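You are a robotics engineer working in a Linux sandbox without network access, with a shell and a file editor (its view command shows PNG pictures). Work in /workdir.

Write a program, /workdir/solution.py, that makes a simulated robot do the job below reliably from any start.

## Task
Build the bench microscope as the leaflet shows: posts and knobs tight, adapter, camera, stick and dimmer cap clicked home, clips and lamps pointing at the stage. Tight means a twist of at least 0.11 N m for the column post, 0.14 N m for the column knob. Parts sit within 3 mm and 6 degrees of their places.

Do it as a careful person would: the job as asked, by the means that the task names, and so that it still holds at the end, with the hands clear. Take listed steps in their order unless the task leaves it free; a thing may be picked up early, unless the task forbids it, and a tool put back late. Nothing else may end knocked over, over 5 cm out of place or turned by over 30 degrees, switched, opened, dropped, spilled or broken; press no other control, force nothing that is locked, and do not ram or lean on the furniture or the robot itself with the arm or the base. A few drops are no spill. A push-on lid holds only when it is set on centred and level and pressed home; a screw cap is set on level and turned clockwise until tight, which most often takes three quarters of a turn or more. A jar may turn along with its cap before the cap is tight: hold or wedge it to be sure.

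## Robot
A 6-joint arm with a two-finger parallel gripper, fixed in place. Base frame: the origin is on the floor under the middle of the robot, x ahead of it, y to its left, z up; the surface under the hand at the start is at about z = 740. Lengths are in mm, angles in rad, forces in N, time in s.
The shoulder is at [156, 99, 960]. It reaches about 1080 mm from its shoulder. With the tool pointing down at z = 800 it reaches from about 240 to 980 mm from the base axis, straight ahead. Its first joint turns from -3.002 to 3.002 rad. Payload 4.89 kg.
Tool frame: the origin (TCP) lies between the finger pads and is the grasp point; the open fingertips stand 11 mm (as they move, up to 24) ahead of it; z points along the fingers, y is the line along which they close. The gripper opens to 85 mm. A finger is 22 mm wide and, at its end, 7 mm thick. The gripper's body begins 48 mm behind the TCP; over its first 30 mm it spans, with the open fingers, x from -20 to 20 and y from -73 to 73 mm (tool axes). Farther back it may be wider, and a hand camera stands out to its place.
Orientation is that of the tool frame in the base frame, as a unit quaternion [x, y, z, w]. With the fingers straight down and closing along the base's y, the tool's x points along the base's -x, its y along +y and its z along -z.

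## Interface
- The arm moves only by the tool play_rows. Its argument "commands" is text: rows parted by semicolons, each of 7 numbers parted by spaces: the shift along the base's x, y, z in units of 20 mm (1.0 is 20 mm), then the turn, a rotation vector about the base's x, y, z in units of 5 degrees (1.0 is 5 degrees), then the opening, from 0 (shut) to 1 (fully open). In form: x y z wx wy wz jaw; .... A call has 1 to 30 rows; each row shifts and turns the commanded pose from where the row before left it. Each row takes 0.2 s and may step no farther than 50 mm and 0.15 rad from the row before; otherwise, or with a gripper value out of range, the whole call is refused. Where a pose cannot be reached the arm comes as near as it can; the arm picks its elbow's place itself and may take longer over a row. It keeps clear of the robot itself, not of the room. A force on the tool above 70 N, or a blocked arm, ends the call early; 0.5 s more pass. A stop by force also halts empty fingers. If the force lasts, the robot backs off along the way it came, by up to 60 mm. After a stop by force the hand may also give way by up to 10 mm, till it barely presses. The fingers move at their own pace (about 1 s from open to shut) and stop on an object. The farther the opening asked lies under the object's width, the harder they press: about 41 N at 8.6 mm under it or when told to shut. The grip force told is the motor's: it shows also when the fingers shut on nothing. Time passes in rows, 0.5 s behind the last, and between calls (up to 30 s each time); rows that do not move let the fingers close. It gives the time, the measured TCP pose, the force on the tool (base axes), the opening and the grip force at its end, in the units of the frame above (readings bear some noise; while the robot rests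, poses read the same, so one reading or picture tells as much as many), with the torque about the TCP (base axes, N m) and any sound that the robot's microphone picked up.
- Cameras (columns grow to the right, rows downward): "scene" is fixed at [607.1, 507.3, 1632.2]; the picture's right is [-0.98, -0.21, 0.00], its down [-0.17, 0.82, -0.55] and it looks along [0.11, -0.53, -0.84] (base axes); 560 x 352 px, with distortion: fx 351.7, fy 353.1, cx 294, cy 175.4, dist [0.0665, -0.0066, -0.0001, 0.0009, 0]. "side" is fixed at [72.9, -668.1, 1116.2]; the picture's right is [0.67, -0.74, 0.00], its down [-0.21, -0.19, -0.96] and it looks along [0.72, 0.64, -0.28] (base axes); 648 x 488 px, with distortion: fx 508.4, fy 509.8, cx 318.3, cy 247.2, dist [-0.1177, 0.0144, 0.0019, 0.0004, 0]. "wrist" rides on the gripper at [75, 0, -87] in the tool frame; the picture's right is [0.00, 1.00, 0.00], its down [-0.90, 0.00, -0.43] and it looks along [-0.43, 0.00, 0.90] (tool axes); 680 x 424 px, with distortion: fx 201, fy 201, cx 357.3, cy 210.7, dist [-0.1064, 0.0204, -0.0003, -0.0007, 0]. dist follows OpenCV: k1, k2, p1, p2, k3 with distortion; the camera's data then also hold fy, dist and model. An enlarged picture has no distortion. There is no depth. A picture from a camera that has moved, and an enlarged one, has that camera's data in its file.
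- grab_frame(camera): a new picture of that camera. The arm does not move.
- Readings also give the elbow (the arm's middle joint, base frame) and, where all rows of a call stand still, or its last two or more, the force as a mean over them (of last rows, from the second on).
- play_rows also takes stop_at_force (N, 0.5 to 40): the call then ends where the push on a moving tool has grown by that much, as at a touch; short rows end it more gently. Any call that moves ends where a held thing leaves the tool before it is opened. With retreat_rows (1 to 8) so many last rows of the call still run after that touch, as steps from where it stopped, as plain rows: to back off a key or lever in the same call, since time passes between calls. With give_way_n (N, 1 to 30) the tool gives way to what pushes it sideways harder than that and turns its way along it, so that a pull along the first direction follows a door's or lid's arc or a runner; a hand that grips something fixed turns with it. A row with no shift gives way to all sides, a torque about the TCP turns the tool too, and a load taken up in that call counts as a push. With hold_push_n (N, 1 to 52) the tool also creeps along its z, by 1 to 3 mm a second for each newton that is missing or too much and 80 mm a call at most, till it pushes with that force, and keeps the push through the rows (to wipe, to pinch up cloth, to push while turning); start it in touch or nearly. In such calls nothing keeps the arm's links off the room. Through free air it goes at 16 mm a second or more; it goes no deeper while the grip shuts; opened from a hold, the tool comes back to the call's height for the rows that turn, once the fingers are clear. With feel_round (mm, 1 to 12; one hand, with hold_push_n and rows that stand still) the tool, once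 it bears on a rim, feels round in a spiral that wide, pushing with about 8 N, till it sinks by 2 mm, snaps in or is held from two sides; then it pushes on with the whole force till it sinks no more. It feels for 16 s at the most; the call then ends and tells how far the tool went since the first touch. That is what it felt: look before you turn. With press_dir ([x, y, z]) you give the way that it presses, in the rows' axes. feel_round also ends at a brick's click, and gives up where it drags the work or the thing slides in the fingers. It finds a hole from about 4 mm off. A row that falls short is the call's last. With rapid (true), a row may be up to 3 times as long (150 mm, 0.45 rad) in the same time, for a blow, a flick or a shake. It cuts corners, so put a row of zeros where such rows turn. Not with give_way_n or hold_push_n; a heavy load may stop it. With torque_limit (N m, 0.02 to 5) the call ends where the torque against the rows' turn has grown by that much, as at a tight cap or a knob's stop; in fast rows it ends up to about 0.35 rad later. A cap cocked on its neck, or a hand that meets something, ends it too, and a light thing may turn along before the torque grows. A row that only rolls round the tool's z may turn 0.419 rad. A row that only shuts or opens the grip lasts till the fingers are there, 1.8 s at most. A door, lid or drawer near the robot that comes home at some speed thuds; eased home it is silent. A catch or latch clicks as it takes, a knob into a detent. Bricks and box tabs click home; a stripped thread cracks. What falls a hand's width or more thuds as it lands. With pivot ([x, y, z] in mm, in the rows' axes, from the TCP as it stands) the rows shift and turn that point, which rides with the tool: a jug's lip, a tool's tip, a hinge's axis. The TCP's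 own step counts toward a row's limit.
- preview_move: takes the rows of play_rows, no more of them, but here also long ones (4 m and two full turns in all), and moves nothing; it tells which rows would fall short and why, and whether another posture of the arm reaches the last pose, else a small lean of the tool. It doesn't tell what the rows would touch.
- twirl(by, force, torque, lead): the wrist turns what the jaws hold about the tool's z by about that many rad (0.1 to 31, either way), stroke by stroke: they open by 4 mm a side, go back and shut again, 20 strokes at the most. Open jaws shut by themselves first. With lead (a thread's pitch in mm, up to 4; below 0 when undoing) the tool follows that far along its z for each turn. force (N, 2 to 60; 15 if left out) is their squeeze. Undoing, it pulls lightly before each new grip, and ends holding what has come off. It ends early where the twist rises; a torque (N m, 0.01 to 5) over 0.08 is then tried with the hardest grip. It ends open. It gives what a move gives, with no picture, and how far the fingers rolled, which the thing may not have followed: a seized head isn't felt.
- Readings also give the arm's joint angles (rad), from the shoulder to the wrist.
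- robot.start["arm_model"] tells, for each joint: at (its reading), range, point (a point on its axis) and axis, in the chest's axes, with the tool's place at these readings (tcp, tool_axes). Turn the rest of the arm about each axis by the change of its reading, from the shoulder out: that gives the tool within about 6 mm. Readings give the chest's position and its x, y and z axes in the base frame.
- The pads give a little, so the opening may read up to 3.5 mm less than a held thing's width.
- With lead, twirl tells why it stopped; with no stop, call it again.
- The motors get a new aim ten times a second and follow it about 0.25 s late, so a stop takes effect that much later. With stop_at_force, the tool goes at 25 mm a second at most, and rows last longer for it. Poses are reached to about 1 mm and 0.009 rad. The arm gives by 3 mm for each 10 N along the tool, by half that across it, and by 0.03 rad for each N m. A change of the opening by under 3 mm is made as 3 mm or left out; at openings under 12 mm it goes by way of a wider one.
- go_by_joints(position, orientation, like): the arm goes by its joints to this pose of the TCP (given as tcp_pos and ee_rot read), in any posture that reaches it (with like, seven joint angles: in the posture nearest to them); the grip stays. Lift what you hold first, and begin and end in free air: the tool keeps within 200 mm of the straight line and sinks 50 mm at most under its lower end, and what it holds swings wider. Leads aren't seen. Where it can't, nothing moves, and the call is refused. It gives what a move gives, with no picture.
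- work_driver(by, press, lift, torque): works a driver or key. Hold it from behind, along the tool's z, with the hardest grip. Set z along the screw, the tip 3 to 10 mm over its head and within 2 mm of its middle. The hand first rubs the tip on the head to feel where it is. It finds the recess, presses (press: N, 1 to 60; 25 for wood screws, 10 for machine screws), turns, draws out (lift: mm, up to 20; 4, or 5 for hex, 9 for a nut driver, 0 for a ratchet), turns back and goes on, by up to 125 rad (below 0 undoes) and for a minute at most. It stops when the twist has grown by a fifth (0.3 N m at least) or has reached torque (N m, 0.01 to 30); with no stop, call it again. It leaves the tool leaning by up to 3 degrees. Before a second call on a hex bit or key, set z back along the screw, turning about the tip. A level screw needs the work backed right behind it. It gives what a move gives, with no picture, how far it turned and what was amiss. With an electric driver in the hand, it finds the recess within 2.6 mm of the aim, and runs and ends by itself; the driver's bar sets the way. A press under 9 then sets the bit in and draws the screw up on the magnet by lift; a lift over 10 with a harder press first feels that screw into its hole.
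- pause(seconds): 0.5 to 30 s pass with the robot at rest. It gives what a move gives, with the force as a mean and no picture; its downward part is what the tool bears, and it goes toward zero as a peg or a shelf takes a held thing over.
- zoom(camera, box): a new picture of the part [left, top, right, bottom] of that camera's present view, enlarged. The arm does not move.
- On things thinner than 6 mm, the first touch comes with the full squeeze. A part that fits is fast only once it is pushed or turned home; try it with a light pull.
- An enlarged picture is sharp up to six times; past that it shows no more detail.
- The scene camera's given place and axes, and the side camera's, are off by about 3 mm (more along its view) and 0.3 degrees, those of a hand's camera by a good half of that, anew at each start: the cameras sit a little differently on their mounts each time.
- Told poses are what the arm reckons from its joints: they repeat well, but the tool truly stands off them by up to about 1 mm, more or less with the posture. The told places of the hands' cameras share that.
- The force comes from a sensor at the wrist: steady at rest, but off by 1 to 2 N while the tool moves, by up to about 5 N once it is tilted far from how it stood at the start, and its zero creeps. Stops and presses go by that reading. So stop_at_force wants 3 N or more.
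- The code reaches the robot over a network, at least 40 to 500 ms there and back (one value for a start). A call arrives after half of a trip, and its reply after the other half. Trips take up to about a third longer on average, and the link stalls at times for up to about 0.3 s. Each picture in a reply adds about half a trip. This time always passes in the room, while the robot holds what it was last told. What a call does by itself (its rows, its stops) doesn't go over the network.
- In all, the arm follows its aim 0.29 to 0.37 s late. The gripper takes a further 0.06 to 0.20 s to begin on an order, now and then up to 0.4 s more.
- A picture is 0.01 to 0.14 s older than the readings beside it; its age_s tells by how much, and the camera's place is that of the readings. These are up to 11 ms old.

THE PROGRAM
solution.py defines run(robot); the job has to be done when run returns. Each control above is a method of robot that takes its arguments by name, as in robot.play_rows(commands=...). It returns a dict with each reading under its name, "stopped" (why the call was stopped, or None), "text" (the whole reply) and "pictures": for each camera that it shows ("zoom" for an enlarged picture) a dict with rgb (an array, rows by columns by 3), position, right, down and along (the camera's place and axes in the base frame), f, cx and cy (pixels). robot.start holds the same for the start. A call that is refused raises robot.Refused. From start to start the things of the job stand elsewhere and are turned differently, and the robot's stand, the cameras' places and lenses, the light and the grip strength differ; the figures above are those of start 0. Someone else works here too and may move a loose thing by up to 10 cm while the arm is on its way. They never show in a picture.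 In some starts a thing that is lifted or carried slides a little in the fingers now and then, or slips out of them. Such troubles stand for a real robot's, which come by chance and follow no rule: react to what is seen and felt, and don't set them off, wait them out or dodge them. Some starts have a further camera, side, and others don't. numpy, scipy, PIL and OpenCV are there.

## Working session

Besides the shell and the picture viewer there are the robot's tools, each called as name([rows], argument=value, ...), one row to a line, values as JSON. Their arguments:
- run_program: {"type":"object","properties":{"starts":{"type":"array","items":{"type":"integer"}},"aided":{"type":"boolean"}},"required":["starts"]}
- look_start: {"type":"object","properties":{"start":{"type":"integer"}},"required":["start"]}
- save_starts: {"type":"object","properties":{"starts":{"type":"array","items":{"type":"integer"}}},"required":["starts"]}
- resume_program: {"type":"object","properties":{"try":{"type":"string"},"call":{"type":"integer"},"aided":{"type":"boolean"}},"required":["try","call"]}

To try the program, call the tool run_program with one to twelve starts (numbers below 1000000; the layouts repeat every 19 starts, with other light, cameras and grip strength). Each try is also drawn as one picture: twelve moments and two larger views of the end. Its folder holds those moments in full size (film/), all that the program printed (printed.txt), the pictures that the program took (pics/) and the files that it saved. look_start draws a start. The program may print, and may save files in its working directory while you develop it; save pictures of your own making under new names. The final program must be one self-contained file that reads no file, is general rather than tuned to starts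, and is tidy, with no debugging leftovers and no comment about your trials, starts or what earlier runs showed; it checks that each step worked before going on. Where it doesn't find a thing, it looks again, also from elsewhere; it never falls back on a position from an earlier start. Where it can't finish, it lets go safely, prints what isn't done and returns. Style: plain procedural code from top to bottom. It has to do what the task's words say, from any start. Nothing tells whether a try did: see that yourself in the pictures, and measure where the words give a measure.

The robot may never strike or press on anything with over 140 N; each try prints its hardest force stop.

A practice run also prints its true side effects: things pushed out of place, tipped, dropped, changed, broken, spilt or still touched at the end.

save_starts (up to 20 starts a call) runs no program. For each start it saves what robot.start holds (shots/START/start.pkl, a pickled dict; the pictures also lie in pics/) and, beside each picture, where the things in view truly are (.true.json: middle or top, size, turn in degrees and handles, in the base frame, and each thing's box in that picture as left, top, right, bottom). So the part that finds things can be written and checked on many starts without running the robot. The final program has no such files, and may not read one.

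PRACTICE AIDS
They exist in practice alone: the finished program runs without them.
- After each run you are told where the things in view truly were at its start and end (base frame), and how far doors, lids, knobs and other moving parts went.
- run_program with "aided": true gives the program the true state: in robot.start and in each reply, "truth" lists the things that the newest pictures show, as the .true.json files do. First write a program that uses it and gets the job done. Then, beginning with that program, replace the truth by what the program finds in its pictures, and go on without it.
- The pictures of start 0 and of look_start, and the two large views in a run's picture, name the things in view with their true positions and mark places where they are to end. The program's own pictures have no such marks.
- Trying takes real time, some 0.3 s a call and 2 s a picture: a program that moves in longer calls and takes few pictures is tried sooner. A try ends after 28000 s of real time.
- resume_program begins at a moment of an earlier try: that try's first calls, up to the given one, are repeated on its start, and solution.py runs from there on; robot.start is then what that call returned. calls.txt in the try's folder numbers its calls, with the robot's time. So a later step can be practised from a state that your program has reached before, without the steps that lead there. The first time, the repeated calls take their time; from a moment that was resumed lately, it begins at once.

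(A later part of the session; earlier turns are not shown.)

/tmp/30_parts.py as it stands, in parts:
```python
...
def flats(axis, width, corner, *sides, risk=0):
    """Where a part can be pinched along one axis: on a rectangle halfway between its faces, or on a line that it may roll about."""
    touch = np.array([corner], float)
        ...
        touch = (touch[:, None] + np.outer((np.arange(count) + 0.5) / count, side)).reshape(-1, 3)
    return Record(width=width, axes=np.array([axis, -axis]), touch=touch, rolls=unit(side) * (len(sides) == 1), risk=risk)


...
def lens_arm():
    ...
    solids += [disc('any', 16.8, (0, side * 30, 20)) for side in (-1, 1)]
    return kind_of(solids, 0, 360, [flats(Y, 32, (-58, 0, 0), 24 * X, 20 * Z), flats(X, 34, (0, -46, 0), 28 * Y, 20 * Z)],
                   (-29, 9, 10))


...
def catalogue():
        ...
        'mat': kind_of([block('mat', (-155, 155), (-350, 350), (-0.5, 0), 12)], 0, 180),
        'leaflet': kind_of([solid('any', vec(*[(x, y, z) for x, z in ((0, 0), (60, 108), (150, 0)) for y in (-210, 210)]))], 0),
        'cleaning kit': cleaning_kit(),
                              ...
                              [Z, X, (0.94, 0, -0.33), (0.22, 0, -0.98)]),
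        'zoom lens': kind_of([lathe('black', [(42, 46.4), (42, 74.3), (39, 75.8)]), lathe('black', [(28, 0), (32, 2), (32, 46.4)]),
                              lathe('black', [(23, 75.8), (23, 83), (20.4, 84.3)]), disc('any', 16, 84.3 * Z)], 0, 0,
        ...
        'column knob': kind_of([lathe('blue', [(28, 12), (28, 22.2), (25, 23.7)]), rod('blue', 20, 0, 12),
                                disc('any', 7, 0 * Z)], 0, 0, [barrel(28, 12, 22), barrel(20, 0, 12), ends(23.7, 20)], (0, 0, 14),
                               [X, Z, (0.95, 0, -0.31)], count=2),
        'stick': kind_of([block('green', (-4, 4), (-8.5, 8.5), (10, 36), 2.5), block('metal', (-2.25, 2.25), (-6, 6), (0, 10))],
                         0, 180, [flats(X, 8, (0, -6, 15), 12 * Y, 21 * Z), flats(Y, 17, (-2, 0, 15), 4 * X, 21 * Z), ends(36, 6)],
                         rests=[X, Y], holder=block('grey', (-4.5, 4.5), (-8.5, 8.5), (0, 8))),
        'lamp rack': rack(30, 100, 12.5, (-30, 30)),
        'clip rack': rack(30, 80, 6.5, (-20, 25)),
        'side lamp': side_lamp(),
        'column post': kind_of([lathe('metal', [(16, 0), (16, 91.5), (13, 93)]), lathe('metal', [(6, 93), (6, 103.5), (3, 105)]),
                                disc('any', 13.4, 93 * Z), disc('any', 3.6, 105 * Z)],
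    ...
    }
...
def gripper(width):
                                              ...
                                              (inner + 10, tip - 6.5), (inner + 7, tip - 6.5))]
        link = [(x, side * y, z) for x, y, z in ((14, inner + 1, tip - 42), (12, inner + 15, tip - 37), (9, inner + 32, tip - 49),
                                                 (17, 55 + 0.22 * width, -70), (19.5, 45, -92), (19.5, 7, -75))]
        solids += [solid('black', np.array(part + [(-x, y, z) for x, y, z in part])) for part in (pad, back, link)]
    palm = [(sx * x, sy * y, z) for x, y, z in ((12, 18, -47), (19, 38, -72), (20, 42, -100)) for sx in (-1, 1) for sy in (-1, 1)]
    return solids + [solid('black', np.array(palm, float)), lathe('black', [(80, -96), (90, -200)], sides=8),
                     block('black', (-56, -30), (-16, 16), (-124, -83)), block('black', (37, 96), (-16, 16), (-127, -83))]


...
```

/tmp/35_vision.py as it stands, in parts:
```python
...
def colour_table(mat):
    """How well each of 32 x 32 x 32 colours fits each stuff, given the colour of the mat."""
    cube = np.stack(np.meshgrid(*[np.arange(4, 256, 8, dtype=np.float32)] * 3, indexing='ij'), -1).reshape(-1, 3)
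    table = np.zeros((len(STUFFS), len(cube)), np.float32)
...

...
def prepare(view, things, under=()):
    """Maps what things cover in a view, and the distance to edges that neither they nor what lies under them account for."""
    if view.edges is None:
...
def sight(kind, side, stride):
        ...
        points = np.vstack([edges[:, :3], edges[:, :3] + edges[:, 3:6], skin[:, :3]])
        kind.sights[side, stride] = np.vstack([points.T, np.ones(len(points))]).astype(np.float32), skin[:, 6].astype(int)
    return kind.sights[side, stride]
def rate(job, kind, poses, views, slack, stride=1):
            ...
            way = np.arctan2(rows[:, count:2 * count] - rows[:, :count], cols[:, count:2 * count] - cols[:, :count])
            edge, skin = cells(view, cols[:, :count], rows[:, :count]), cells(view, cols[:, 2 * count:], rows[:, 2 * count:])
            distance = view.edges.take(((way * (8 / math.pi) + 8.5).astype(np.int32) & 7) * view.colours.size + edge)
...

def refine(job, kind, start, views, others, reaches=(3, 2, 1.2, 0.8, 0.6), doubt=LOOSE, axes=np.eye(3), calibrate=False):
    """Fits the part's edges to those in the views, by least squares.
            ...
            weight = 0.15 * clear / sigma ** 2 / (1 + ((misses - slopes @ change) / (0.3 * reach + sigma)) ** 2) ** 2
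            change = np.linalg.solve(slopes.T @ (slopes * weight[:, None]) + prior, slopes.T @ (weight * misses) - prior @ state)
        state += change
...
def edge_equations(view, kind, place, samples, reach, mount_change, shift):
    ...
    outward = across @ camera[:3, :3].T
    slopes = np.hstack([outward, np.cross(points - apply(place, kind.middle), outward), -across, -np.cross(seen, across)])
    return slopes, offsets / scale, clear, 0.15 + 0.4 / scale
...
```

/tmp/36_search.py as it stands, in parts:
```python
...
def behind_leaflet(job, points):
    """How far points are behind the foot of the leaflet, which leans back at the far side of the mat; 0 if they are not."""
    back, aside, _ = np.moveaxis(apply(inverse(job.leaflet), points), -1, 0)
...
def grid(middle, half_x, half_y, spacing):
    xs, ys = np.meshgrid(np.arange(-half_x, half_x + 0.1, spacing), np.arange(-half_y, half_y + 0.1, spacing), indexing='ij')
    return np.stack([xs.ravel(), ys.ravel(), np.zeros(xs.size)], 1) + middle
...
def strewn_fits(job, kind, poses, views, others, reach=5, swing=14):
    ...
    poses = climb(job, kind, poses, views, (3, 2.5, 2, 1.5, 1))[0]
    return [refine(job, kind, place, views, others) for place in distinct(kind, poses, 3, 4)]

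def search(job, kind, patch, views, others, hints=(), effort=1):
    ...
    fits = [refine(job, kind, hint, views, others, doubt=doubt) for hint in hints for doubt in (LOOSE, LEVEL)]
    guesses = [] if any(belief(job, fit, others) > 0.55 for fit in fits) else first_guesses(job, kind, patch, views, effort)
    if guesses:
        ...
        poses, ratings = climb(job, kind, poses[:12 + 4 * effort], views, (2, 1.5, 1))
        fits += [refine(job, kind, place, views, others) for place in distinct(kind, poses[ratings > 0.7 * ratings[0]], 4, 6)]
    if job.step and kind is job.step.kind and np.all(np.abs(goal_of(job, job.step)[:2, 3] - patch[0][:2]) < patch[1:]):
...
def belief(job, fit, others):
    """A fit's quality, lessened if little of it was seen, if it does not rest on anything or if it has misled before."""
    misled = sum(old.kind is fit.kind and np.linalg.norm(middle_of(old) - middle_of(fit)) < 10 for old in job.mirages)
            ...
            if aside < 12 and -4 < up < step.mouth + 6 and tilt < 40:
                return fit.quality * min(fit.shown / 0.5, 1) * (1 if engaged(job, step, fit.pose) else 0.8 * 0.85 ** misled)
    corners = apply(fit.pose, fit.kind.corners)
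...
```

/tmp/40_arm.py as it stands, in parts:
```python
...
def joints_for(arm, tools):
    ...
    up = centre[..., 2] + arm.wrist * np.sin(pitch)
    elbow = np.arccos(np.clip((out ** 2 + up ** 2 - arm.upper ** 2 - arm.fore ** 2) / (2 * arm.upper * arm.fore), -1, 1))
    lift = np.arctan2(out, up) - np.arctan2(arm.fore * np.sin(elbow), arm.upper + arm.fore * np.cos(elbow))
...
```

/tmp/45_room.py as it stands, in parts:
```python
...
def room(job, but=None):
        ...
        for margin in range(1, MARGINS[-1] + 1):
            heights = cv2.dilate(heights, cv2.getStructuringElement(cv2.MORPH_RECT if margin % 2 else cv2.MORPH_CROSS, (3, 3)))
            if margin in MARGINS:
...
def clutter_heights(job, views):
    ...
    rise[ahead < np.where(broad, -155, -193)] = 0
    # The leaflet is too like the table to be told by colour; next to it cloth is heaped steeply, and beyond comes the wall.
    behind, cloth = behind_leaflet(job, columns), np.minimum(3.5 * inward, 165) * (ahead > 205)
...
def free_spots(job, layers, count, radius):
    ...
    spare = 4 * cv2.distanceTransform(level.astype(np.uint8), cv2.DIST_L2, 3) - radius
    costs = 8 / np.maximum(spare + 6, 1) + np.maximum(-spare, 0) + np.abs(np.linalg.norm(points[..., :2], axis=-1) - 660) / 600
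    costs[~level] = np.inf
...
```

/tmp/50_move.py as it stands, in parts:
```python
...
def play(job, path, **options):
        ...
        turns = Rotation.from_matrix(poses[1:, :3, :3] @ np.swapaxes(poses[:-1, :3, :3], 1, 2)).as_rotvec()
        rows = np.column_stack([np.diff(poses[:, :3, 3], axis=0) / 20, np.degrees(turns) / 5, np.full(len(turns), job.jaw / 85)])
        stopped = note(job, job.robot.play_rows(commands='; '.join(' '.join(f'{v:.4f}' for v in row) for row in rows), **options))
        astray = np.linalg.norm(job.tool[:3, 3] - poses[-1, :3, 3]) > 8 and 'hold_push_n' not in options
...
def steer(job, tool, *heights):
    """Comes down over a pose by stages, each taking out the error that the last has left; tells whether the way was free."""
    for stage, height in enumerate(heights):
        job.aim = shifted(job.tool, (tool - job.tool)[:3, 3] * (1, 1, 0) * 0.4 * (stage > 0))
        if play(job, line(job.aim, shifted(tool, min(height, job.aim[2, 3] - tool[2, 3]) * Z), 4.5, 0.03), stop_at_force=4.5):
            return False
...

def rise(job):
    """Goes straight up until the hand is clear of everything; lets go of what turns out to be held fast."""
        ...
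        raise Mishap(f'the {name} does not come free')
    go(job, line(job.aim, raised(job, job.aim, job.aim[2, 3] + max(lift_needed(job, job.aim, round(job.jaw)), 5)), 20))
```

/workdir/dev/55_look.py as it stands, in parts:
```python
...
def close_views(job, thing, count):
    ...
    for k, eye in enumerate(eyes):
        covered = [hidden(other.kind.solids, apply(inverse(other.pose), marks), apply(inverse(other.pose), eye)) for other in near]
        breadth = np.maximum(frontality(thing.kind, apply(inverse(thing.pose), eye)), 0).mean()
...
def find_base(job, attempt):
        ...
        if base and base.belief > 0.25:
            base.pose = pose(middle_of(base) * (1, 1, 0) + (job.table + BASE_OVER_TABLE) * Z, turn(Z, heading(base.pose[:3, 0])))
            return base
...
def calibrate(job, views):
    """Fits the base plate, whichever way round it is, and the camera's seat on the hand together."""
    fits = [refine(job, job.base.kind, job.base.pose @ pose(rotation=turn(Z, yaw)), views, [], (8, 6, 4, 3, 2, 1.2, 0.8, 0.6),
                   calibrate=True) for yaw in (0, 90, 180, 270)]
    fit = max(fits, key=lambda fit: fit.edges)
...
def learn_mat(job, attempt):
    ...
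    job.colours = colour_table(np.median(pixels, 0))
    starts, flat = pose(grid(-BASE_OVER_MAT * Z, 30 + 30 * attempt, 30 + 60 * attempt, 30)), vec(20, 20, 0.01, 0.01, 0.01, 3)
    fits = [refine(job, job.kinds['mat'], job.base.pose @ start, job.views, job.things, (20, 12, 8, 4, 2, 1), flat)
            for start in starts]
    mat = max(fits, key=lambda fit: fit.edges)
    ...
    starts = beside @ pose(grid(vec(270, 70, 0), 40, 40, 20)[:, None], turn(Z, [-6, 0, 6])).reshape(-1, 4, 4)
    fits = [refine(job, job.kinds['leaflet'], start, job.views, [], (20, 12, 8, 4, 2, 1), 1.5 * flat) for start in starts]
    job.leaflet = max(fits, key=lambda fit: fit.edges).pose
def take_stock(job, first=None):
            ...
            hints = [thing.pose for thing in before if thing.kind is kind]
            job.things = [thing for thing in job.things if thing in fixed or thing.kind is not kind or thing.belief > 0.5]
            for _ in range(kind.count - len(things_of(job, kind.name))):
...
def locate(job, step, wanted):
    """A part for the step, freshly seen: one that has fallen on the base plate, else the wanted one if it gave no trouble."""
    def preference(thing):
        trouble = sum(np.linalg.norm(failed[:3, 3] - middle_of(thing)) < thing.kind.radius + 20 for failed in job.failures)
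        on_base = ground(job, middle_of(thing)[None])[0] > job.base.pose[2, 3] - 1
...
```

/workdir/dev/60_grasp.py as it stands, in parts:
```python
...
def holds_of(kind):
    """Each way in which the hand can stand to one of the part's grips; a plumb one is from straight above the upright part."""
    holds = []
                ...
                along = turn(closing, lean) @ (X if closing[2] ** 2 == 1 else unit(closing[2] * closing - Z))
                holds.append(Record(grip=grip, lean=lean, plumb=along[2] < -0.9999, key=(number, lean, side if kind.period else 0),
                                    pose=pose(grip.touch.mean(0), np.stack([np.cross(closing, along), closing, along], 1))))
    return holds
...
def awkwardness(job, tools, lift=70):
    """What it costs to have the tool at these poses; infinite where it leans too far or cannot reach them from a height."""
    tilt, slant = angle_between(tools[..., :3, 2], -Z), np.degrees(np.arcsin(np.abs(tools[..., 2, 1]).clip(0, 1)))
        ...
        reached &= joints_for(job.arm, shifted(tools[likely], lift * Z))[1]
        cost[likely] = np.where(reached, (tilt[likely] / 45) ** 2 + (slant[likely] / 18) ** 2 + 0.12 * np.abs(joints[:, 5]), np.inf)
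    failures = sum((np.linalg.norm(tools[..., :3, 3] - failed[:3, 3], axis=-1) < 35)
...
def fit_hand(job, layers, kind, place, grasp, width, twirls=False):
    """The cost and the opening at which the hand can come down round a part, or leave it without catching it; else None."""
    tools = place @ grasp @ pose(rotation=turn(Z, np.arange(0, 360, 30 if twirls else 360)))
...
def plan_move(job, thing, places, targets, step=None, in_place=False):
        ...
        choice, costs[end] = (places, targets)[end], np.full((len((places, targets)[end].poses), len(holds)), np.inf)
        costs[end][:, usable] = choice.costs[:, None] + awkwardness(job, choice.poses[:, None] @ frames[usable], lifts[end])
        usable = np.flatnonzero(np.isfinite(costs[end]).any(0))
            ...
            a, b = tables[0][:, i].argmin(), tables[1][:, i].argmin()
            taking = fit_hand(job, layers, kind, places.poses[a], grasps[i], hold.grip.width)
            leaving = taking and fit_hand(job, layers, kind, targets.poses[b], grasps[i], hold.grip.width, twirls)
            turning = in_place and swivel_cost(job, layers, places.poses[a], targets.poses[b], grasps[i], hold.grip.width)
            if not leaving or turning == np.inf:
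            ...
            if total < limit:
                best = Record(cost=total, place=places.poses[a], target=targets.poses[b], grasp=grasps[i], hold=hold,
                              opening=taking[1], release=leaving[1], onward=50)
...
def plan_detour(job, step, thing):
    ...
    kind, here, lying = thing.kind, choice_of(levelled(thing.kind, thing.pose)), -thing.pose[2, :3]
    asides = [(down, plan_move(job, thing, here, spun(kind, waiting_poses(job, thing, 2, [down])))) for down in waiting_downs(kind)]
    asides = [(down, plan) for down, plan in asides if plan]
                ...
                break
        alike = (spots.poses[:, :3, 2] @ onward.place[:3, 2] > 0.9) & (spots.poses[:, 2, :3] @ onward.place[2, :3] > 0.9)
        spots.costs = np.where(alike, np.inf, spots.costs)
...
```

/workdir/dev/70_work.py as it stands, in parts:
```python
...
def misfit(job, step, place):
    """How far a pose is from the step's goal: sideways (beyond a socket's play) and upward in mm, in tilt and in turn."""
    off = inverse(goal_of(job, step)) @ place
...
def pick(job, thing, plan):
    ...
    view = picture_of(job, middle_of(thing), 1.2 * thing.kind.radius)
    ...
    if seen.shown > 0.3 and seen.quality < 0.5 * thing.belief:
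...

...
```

```bash
cd /workdir/dev; cp /workdir/solution.py /tmp/before.py; cat > e.py <<'EOF'
import re
from ed import *
def wrap(file, marker, *breaks):
    """break the line containing marker before each of the given substrings, aligned with the innermost open bracket"""
    src = open(file).read().split('\n')
    ks = [k for k, l in enumerate(src) if marker in l]
    assert len(ks) == 1, (file, marker, ks)
    k = ks[0]
    for b in breaks:
        l = src[k]
        assert l.count(b) >= 1, (l, b)
        i = l.rindex(b)
        # find innermost open bracket, looking back over previous lines
        text = '\n'.join(src[max(0, k - 25):k] + [l[:i]])
        depth = 0
        for j in range(len(text) - 1, -1, -1):
            c = text[j]
            if c in ')]}': depth += 1
            elif c in '([{':
                if depth == 0: break
                depth -= 1
        col = j - text.rfind('\n', 0, j)
        src[k:k + 1] = [l[:i].rstrip(), ' ' * col + l[i:]]
        k += 1
    open(file, 'w').write('\n'.join(src))

f = '30_parts.py'
ed(f, '"""Where a part can be pinched along one axis: on a rectangle halfway between its faces, or on a line that it may roll about."""',
      '"""Where a part can be pinched along one axis: on a rectangle halfway between its faces, or on a line to roll about."""')
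ed(f, 'or on a line to roll about."""', 'or along a line."""')
wrap(f, 'return Record(width=width, axes=np.array([axis, -axis])', 'rolls=unit')
wrap(f, "return kind_of(solids, 0, 360, [flats(Y, 32", 'flats(X, 34')
wrap(f, "'leaflet': kind_of(", 'for y in (-210')
wrap(f, "'zoom lens': kind_of(", "lathe('black', [(28, 0)")
ed(f, """disc('any', 7, 0 * Z)], 0, 0, [barrel(28, 12, 22), barrel(20, 0, 12), ends(23.7, 20)], (0, 0, 14),
""", """disc('any', 7, 0 * Z)], 0, 0,
                               [barrel(28, 12, 22), barrel(20, 0, 12), ends(23.7, 20)], (0, 0, 14),
""")
ed(f, """(10, 36), 2.5), block('metal', (-2.25, 2.25), (-6, 6), (0, 10))],
                         0, 180, [flats(X, 8, (0, -6, 15), 12 * Y, 21 * Z), flats(Y, 17, (-2, 0, 15), 4 * X, 21 * Z), ends(36, 6)],
""", """(10, 36), 2.5),
                          block('metal', (-2.25, 2.25), (-6, 6), (0, 10))], 0, 180,
                         [flats(X, 8, (0, -6, 15), 12 * Y, 21 * Z), flats(Y, 17, (-2, 0, 15), 4 * X, 21 * Z),
                          ends(36, 6)],
""")
wrap(f, "'column post': kind_of(", "lathe('metal', [(6, 93)")
ed(f, """(12, inner + 15, tip - 37), (9, inner + 32, tip - 49),
                                                 (17, 55 + 0.22 * width, -70), (19.5, 45, -92), (19.5, 7, -75))]""",
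"""(12, inner + 15, tip - 37),
                                                 (9, inner + 32, tip - 49), (17, 55 + 0.22 * width, -70),
                                                 (19.5, 45, -92), (19.5, 7, -75))]""")
wrap(f, "palm = [(sx", "for sx in")
wrap(f, "block('black', (-56, -30)", "block('black', (37, 96)")

f = '35_vision.py'
ed(f, 'Maps what things cover in a view, and the distance to edges that neither they nor what lies under them account for.',
      'Maps what things cover in a view, and the distance to edges that belong neither to them nor to those under.')
ed(f, """        kind.sights[side, stride] = np.vstack([points.T, np.ones(len(points))]).astype(np.float32), skin[:, 6].astype(int)""",
"""        kind.sights[side, stride] = (np.vstack([points.T, np.ones(len(points))]).astype(np.float32),
                                     skin[:, 6].astype(int))""")
ed(f, """            edge, skin = cells(view, cols[:, :count], rows[:, :count]), cells(view, cols[:, 2 * count:], rows[:, 2 * count:])""",
"""            edge = cells(view, cols[:, :count], rows[:, :count])
            skin = cells(view, cols[:, 2 * count:], rows[:, 2 * count:])""")
wrap(f, 'def refine(', 'calibrate=False')
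wrap(f, 'change = np.linalg.solve(', 'slopes.T @ (weight * misses)')
wrap(f, 'slopes = np.hstack([outward', '-across,')

f = '36_search.py'
ed(f, 'How far points are behind the foot of the leaflet, which leans back at the far side of the mat; 0 if they are not.',
      'How far points are behind the foot of the leaflet, which leans back beyond the mat; 0 if they are not.')
wrap(f, 'xs, ys = np.meshgrid(', "indexing='ij'")
ed(f, """    guesses = [] if any(belief(job, fit, others) > 0.55 for fit in fits) else first_guesses(job, kind, patch, views, effort)""",
"""    found = any(belief(job, fit, others) > 0.55 for fit in fits)
    guesses = [] if found else first_guesses(job, kind, patch, views, effort)""")
wrap(f, 'poses[ratings > 0.7 * ratings[0]]', 'for place in distinct')
ed(f, "A fit's quality, lessened if little of it was seen, if it does not rest on anything or if it has misled before.",
      "A fit's quality, lessened if little of it was seen, if it rests on nothing or if it has misled before.")
ed(f, """                return fit.quality * min(fit.shown / 0.5, 1) * (1 if engaged(job, step, fit.pose) else 0.8 * 0.85 ** misled)""",
"""                likelihood = 1 if engaged(job, step, fit.pose) else 0.8 * 0.85 ** misled
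                return fit.quality * min(fit.shown / 0.5, 1) * likelihood""")

f = '40_arm.py'
ed(f, """    elbow = np.arccos(np.clip((out ** 2 + up ** 2 - arm.upper ** 2 - arm.fore ** 2) / (2 * arm.upper * arm.fore), -1, 1))""",
"""    cosine = (out ** 2 + up ** 2 - arm.upper ** 2 - arm.fore ** 2) / (2 * arm.upper * arm.fore)
    elbow = np.arccos(np.clip(cosine, -1, 1))""")

f = '45_room.py'
ed(f, """            heights = cv2.dilate(heights, cv2.getStructuringElement(cv2.MORPH_RECT if margin % 2 else cv2.MORPH_CROSS, (3, 3)))""",
"""            element = cv2.getStructuringElement(cv2.MORPH_RECT if margin % 2 else cv2.MORPH_CROSS, (3, 3))
            heights = cv2.dilate(heights, element)""")
ed(f, "# The leaflet is too like the table to be told by colour; next to it cloth is heaped steeply, and beyond comes the wall.",
      "# The leaflet is too like the table to be told by colour; beside it cloth is heaped steeply, and then comes the wall.")
ed(f, "beside it cloth is heaped steeply, and then comes the wall.", "beside it is a steep heap of cloth, beyond it the wall.")
ed(f, """    costs = 8 / np.maximum(spare + 6, 1) + np.maximum(-spare, 0) + np.abs(np.linalg.norm(points[..., :2], axis=-1) - 660) / 600""",
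"""    stretch = np.abs(np.linalg.norm(points[..., :2], axis=-1) - 660)
    costs = 8 / np.maximum(spare + 6, 1) + np.maximum(-spare, 0) + stretch / 600""")

f = '50_move.py'
wrap(f, 'rows = np.column_stack([np.diff', 'np.full(len(turns)')
ed(f, """        stopped = note(job, job.robot.play_rows(commands='; '.join(' '.join(f'{v:.4f}' for v in row) for row in rows), **options))""",
"""        commands = '; '.join(' '.join(f'{v:.4f}' for v in row) for row in rows)
        stopped = note(job, job.robot.play_rows(commands=commands, **options))""")
ed(f, "Comes down over a pose by stages, each taking out the error that the last has left; tells whether the way was free.",
      "Comes down over a pose by stages, each taking out the error of the last; tells whether the way was free.")
ed(f, """        if play(job, line(job.aim, shifted(tool, min(height, job.aim[2, 3] - tool[2, 3]) * Z), 4.5, 0.03), stop_at_force=4.5):""",
"""        over = shifted(tool, min(height, job.aim[2, 3] - tool[2, 3]) * Z)
        if play(job, line(job.aim, over, 4.5, 0.03), stop_at_force=4.5):""")

f = '55_look.py'
wrap(f, 'covered = [hidden(other', 'for other in near')
wrap(f, 'base.pose = pose(middle_of(base)', 'turn(Z, heading')
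ed(f, """views, [], (8, 6, 4, 3, 2, 1.2, 0.8, 0.6),
                   calibrate=True)""", """views, [],
                   (8, 6, 4, 3, 2, 1.2, 0.8, 0.6), calibrate=True)""")
ed(f, """    starts, flat = pose(grid(-BASE_OVER_MAT * Z, 30 + 30 * attempt, 30 + 60 * attempt, 30)), vec(20, 20, 0.01, 0.01, 0.01, 3)""",
"""    starts = pose(grid(-BASE_OVER_MAT * Z, 30 + 30 * attempt, 30 + 60 * attempt, 30))
    flat = vec(20, 20, 0.01, 0.01, 0.01, 3)""")
wrap(f, "fits = [refine(job, job.kinds['leaflet']", 'for start in starts')
wrap(f, "job.things = [thing for thing in job.things if thing in fixed", 'if thing in fixed')
ed(f, "A part for the step, freshly seen: one that has fallen on the base plate, else the wanted one if it gave no trouble.",
      "A part for the step, freshly seen: one fallen on the base plate, else the wanted one if it gave no trouble.")
wrap(f, "trouble = sum(np.linalg", 'for failed in job.failures')

f = '60_grasp.py'
ed(f, "Each way in which the hand can stand to one of the part's grips; a plumb one is from straight above the upright part.",
      "Each way in which the hand can stand to a part's grips; a plumb one is from straight above the upright part.")
ed(f, """                holds.append(Record(grip=grip, lean=lean, plumb=along[2] < -0.9999, key=(number, lean, side if kind.period else 0),
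                                    pose=pose(grip.touch.mean(0), np.stack([np.cross(closing, along), closing, along], 1))))""",
"""                frame = pose(grip.touch.mean(0), np.stack([np.cross(closing, along), closing, along], 1))
                holds.append(Record(grip=grip, pose=frame, plumb=along[2] < -0.9999,
                                    key=(number, lean, side if kind.period else 0)))""")
ed(f, "What it costs to have the tool at these poses; infinite where it leans too far or cannot reach them from a height.",
      "What it costs to have the tool at these poses; infinite where it leans too far or cannot come from above.")
ed(f, """        cost[likely] = np.where(reached, (tilt[likely] / 45) ** 2 + (slant[likely] / 18) ** 2 + 0.12 * np.abs(joints[:, 5]), np.inf)""",
"""        strain = (tilt[likely] / 45) ** 2 + (slant[likely] / 18) ** 2 + 0.12 * np.abs(joints[:, 5])
        cost[likely] = np.where(reached, strain, np.inf)""")
ed(f, "The cost and the opening at which the hand can come down round a part, or leave it without catching it; else None.",
      "The cost and the opening at which the hand can come down round a part, or leave it cleanly; else None.")
ed(f, """        costs[end][:, usable] = choice.costs[:, None] + awkwardness(job, choice.poses[:, None] @ frames[usable], lifts[end])""",
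"""        tools = choice.poses[:, None] @ frames[usable]
        costs[end][:, usable] = choice.costs[:, None] + awkwardness(job, tools, lifts[end])""")
ed(f, """            taking = fit_hand(job, layers, kind, places.poses[a], grasps[i], hold.grip.width)
            leaving = taking and fit_hand(job, layers, kind, targets.poses[b], grasps[i], hold.grip.width, twirls)
            turning = in_place and swivel_cost(job, layers, places.poses[a], targets.poses[b], grasps[i], hold.grip.width)""",
"""            place, target = places.poses[a], targets.poses[b]
            taking = fit_hand(job, layers, kind, place, grasps[i], hold.grip.width)
            leaving = taking and fit_hand(job, layers, kind, target, grasps[i], hold.grip.width, twirls)
            turning = in_place and swivel_cost(job, layers, place, target, grasps[i], hold.grip.width)""")
ed(f, "best = Record(cost=total, place=places.poses[a], target=targets.poses[b], grasp=grasps[i], hold=hold,",
      "best = Record(cost=total, place=place, target=target, grasp=grasps[i], hold=hold,")
wrap(f, 'asides = [(down, plan_move', 'for down in waiting_downs')
ed(f, """        alike = (spots.poses[:, :3, 2] @ onward.place[:3, 2] > 0.9) & (spots.poses[:, 2, :3] @ onward.place[2, :3] > 0.9)""",
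"""        alike = ((spots.poses[:, :3, 2] @ onward.place[:3, 2] > 0.9)
                 & (spots.poses[:, 2, :3] @ onward.place[2, :3] > 0.9))""")

f = '70_work.py'
ed(f, "How far a pose is from the step's goal: sideways (beyond a socket's play) and upward in mm, in tilt and in turn.",
      "How far a pose is from the step's goal: sideways (beyond a socket's play), upward, in tilt and in turn.")
wrap(f, 'seen = refine(job, thing.kind, plan.place', 'vec(0.8, 0.8, 0.2')
wrap(f, 'slides = pose(np.vstack', 'for down in (thing.down')
ed(f, """    rolls = about @ pose(rotation=turn(thing.pinch.rolls, np.arange(-15, 16, 3) if job.step.swivels else [0])) @ inverse(about)""",
"""    angles = np.arange(-15, 16, 3) if job.step.swivels else [0]
    rolls = about @ pose(rotation=turn(thing.pinch.rolls, angles)) @ inverse(about)""")
wrap(f, 'for trials, swing, likelihood in', '(distinct(kind, swung')
wrap(f, 'fit = refine(job, kind, trial', 'doubt + vec')
wrap(f, 'fit = refine(job, kind, place, [view], []', 'job.tool[:3, :3]')
wrap(f, 'view = picture_of(job, apply(support.pose', '70 if support')
ed(f, "Lets go of a part that has entered its place; one that screws on is first made tight, if it is held from above.",
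      "Lets go of a part that has entered its place; one that screws on and is held from above is first made tight.")
ed(f, """    play(job, line(job.aim, raised(job, job.aim, job.aim[2, 3] + max(lift_needed(job, job.aim, round(job.jaw)), 5)), 10))""",
"""    play(job, line(job.aim, clear_above(job), 10))""")
ed(f, """    job = Record(robot=robot, arm=read_arm(start), lens=start['pictures']['wrist'], kinds=kinds, steps=leaflet(kinds), step=None,
                 random=np.random.default_rng(0), mount_error=np.eye(4), table=TABLE_GUESS, slabs=[], things=[], views=[],
                 mirages=[], failures=[], leaflet=pose(1e4 * X), holders=None, held=None, jaw=85, clicked=False, stale=False, room=None,
                 map_middle=vec(650, 0), floor=np.full((2 * MAP_HALF).astype(int), TABLE_GUESS + 130, np.float32))""",
"""    job = Record(robot=robot, arm=read_arm(start), lens=start['pictures']['wrist'], mount_error=np.eye(4),
                 kinds=kinds, steps=leaflet(kinds), step=None, failures=[], random=np.random.default_rng(0),
                 table=TABLE_GUESS, leaflet=pose(1e4 * X), slabs=[], things=[], mirages=[], holders=None,
                 views=[], stale=False, held=None, jaw=85, clicked=False, room=None, map_middle=vec(650, 0),
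                 floor=np.full((2 * MAP_HALF).astype(int), TABLE_GUESS + 130, np.float32))""")
f = '50_move.py'
ed(f, """    go(job, line(job.aim, raised(job, job.aim, job.aim[2, 3] + max(lift_needed(job, job.aim, round(job.jaw)), 5)), 20))""",
"""    go(job, line(job.aim, clear_above(job), 20))""")
ed(f, '''def rise(job):''', '''def clear_above(job):
    """The pose, over the present one, at which the hand is clear of everything."""
    return raised(job, job.aim, job.aim[2, 3] + max(lift_needed(job, job.aim, round(job.jaw)), 5))


def rise(job):''')
EOF
grep -n "\.lean\b" [0-9][0-9]_*.py tail.py; python e.py && ./build.sh && awk 'length($0)>120 {print FILENAME":"FNR": "$0}' [0-9][0-9]_*.py
cat > /tmp/astdiff.py <<'EOF'
import ast,difflib
def norm(p):
    t=ast.parse(open(p).read())
    for n in ast.walk(t):
        if isinstance(n,(ast.FunctionDef,ast.ClassDef,ast.Module)) and ast.get_docstring(n): n.body=n.body[1:] or [ast.Pass()]
    return ast.unparse(t).split('\n')
for l in difflib.unified_diff(norm('/tmp/before.py'),norm('/workdir/solution.py'),lineterm='',n=0):
    if not l.startswith('@@'): print(l[:220])
EOF
python /tmp/astdiff.py
```

```text
tail.py:59:_wrap('plan_move', after=lambda r, x, c, *a, **k: L('plan %.1fs' % c, r and 'cost %.1f w%d lean %d open %d/%d tilt %.0f/%.0f at %s to %s' % (r.cost, r.hold.grip.width, r.hold.lean, r.opening, r.release, angle_between((r.place @ r.grasp)[:3, 2], -Z), angle_between((r.target @ r.grasp)[:3, 2], -Z), r.grasp[:3, 3].round(1), rel(r.target))))
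2107 /workdir/solution.py
--- 
+++ 
-            edge, skin = (cells(view, cols[:, :count], rows[:, :count]), cells(view, cols[:, 2 * count:], rows[:, 2 * count:]))
+            edge = cells(view, cols[:, :count], rows[:, :count])
+            skin = cells(view, cols[:, 2 * count:], rows[:, 2 * count:])
-    guesses = [] if any((belief(job, fit, others) > 0.55 for fit in fits)) else first_guesses(job, kind, patch, views, effort)
+    found = any((belief(job, fit, others) > 0.55 for fit in fits))
+    guesses = [] if found else first_guesses(job, kind, patch, views, effort)
-                return fit.quality * min(fit.shown / 0.5, 1) * (1 if engaged(job, step, fit.pose) else 0.8 * 0.85 ** misled)
+                likelihood = 1 if engaged(job, step, fit.pose) else 0.8 * 0.85 ** misled
+                return fit.quality * min(fit.shown / 0.5, 1) * likelihood
-    elbow = np.arccos(np.clip((out ** 2 + up ** 2 - arm.upper ** 2 - arm.fore ** 2) / (2 * arm.upper * arm.fore), -1, 1))
+    cosine = (out ** 2 + up ** 2 - arm.upper ** 2 - arm.fore ** 2) / (2 * arm.upper * arm.fore)
+    elbow = np.arccos(np.clip(cosine, -1, 1))
-            heights = cv2.dilate(heights, cv2.getStructuringElement(cv2.MORPH_RECT if margin % 2 else cv2.MORPH_CROSS, (3, 3)))
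+            element = cv2.getStructuringElement(cv2.MORPH_RECT if margin % 2 else cv2.MORPH_CROSS, (3, 3))
+            heights = cv2.dilate(heights, element)
-    costs = 8 / np.maximum(spare + 6, 1) + np.maximum(-spare, 0) + np.abs(np.linalg.norm(points[..., :2], axis=-1) - 660) / 600
+    stretch = np.abs(np.linalg.norm(points[..., :2], axis=-1) - 660)
+    costs = 8 / np.maximum(spare + 6, 1) + np.maximum(-spare, 0) + stretch / 600
-        stopped = note(job, job.robot.play_rows(commands='; '.join((' '.join((f'{v:.4f}' for v in row)) for row in rows)), **options))
+        commands = '; '.join((' '.join((f'{v:.4f}' for v in row)) for row in rows))
+        stopped = note(job, job.robot.play_rows(commands=commands, **options))
-        if play(job, line(job.aim, shifted(tool, min(height, job.aim[2, 3] - tool[2, 3]) * Z), 4.5, 0.03), stop_at_force=4.5):
+        over = shifted(tool, min(height, job.aim[2, 3] - tool[2, 3]) * Z)
+        if play(job, line(job.aim, over, 4.5, 0.03), stop_at_force=4.5):
+
+def clear_above(job):
+    return raised(job, job.aim, job.aim[2, 3] + max(lift_needed(job, job.aim, round(job.jaw)), 5))
-    go(job, line(job.aim, raised(job, job.aim, job.aim[2, 3] + max(lift_needed(job, job.aim, round(job.jaw)), 5)), 20))
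+    go(job, line(job.aim, clear_above(job), 20))
-    starts, flat = (pose(grid(-BASE_OVER_MAT * Z, 30 + 30 * attempt, 30 + 60 * attempt, 30)), vec(20, 20, 0.01, 0.01, 0.01, 3))
+    starts = pose(grid(-BASE_OVER_MAT * Z, 30 + 30 * attempt, 30 + 60 * attempt, 30))
+    flat = vec(20, 20, 0.01, 0.01, 0.01, 3)
-                holds.append(Record(grip=grip, lean=lean, plumb=along[2] < -0.9999, key=(number, lean, side if kind.period else 0), pose=pose(grip.touch.mean(0), np.stack([np.cross(closing, along), closing, along], 1)))
+                frame = pose(grip.touch.mean(0), np.stack([np.cross(closing, along), closing, along], 1))
+                holds.append(Record(grip=grip, pose=frame, plumb=along[2] < -0.9999, key=(number, lean, side if kind.period else 0)))
-        cost[likely] = np.where(reached, (tilt[likely] / 45) ** 2 + (slant[likely] / 18) ** 2 + 0.12 * np.abs(joints[:, 5]), np.inf)
+        strain = (tilt[likely] / 45) ** 2 + (slant[likely] / 18) ** 2 + 0.12 * np.abs(joints[:, 5])
+        cost[likely] = np.where(reached, strain, np.inf)
-        costs[end][:, usable] = choice.costs[:, None] + awkwardness(job, choice.poses[:, None] @ frames[usable], lifts[end])
+        tools = choice.poses[:, None] @ frames[usable]
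+        costs[end][:, usable] = choice.costs[:, None] + awkwardness(job, tools, lifts[end])
-            taking = fit_hand(job, layers, kind, places.poses[a], grasps[i], hold.grip.width)
-            leaving = taking and fit_hand(job, layers, kind, targets.poses[b], grasps[i], hold.grip.width, twirls)
-            turning = in_place and swivel_cost(job, layers, places.poses[a], targets.poses[b], grasps[i], hold.grip.width)
+            place, target = (places.poses[a], targets.poses[b])
+            taking = fit_hand(job, layers, kind, place, grasps[i], hold.grip.width)
+            leaving = taking and fit_hand(job, layers, kind, target, grasps[i], hold.grip.width, twirls)
+            turning = in_place and swivel_cost(job, layers, place, target, grasps[i], hold.grip.width)
-                best = Record(cost=total, place=places.poses[a], target=targets.poses[b], grasp=grasps[i], hold=hold, opening=taking[1], release=leaving[1], onward=50)
+                best = Record(cost=total, place=place, target=target, grasp=grasps[i], hold=hold, opening=taking[1], release=leaving[1], onward=50)
-    rolls = about @ pose(rotation=turn(thing.pinch.rolls, np.arange(-15, 16, 3) if job.step.swivels else [0])) @ inverse(about)
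+    angles = np.arange(-15, 16, 3) if job.step.swivels else [0]
+    rolls = about @ pose(rotation=turn(thing.pinch.rolls, angles)) @ inverse(about)
-    play(job, line(job.aim, raised(job, job.aim, job.aim[2, 3] + max(lift_needed(job, job.aim, round(job.jaw)), 5)), 10))
+    play(job, line(job.aim, clear_above(job), 10))
-    job = Record(robot=robot, arm=read_arm(start), lens=start['pictures']['wrist'], kinds=kinds, steps=leaflet(kinds), step=None, random=np.random.default_rng(0), mount_error=np.eye(4), table=TABLE_GUESS, slabs=[], thin
+    job = Record(robot=robot, arm=read_arm(start), lens=start['pictures']['wrist'], mount_error=np.eye(4), kinds=kinds, steps=leaflet(kinds), step=None, failures=[], random=np.random.default_rng(0), table=TABLE_GUESS, l
```

```bash
cd /workdir/dev; sed -i 's/r\.hold\.lean/r.hold.key[1]/' tail.py; grep -n "hold.lean" *.py | head; python - <<'EOF'
import ast,re,collections
def kw(p):
    t=ast.parse(open(p).read())
    f=[n for n in t.body if isinstance(n,ast.FunctionDef) and n.name=='begin'][0]
    c=[n for n in ast.walk(f) if isinstance(n,ast.Call) and getattr(n.func,'id','')=='Record'][0]
    return {k.arg:ast.unparse(k.value) for k in c.keywords}
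print(kw('/tmp/before.py')==kw('/workdir/solution.py'))
src=open('/workdir/solution.py').read(); t=ast.parse(src)
loads=collections.Counter(n.id for n in ast.walk(t) if isinstance(n,ast.Name) and isinstance(n.ctx,ast.Load))
for n in t.body:
    if isinstance(n,(ast.FunctionDef,ast.ClassDef)) and not loads[n.name]: print('unused def',n.name)
    if isinstance(n,ast.Assign):
        for m in ast.walk(n.targets[0]):
            if isinstance(m,ast.Name) and not loads[m.id]: print('unused const',m.id)
for f in ast.walk(t):
    if isinstance(f,ast.FunctionDef):
        l={n.id for n in ast.walk(f) if isinstance(n,ast.Name) and isinstance(n.ctx,ast.Load)}
        s={n.id for n in ast.walk(f) if isinstance(n,ast.Name) and isinstance(n.ctx,ast.Store)}|{a.arg for a in f.args.args}
        if s-l-{'_'}: print(f.name,s-l-{'_'})
attrs=collections.Counter(n.attr for n in ast.walk(t) if isinstance(n,ast.Attribute) and isinstance(n.ctx,ast.Load))
for c in ast.walk(t):
    if isinstance(c,ast.Call) and getattr(c.func,'id','')=='Record':
        for k in c.keywords:
            if k.arg and not attrs[k.arg]: print('unused field',k.arg)
    if isinstance(c,ast.Attribute) and isinstance(c.ctx,ast.Store) and not attrs[c.attr]: print('unused attr',c.attr)
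print(re.findall(r'open\(|pickle|truth|import \w+',src))
EOF
awk 'length($0)>120' /workdir/solution.py | wc -l; mkdir -p bak/v039; cp [0-9][0-9]_*.py tail.py bak/v039/; cp /workdir/solution.py bak/v039/solution_final.py; md5sum /workdir/solution.py; df -h /workdir | tail -1
```

```text
t4.py:3:def desc(job,r): return r and 'c%.1f w%d l%d o%d/%d t%.0f/%.0f'%(r.cost, r.hold.grip.width, r.hold.lean, r.opening, r.release, angle_between((r.place @ r.grasp)[:3, 2], -Z), angle_between((r.target @ r.grasp)[:3, 2], -Z))
t4.py:24:                if abs(misfit(job,step,plan.target)[3])>3 or (plan.hold.lean and (step.twist or step.clicks)):
t6.py:3:def desc(job,r): return r and 'c%.1f w%d l%d o%d/%d t%.0f/%.0f'%(r.cost, r.hold.grip.width, r.hold.lean, r.opening, r.release, angle_between((r.place @ r.grasp)[:3, 2], -Z), angle_between((r.target @ r.grasp)[:3, 2], -Z))
True
unused def run
['import functools', 'import math', 'import cv2', 'import numpy', 'import ConvexHull', 'import Rotation']
0
fd8b0581799455e448c4752ead063f40  /workdir/solution.py
/dev/vda        252G   22G   60G  27% /
```

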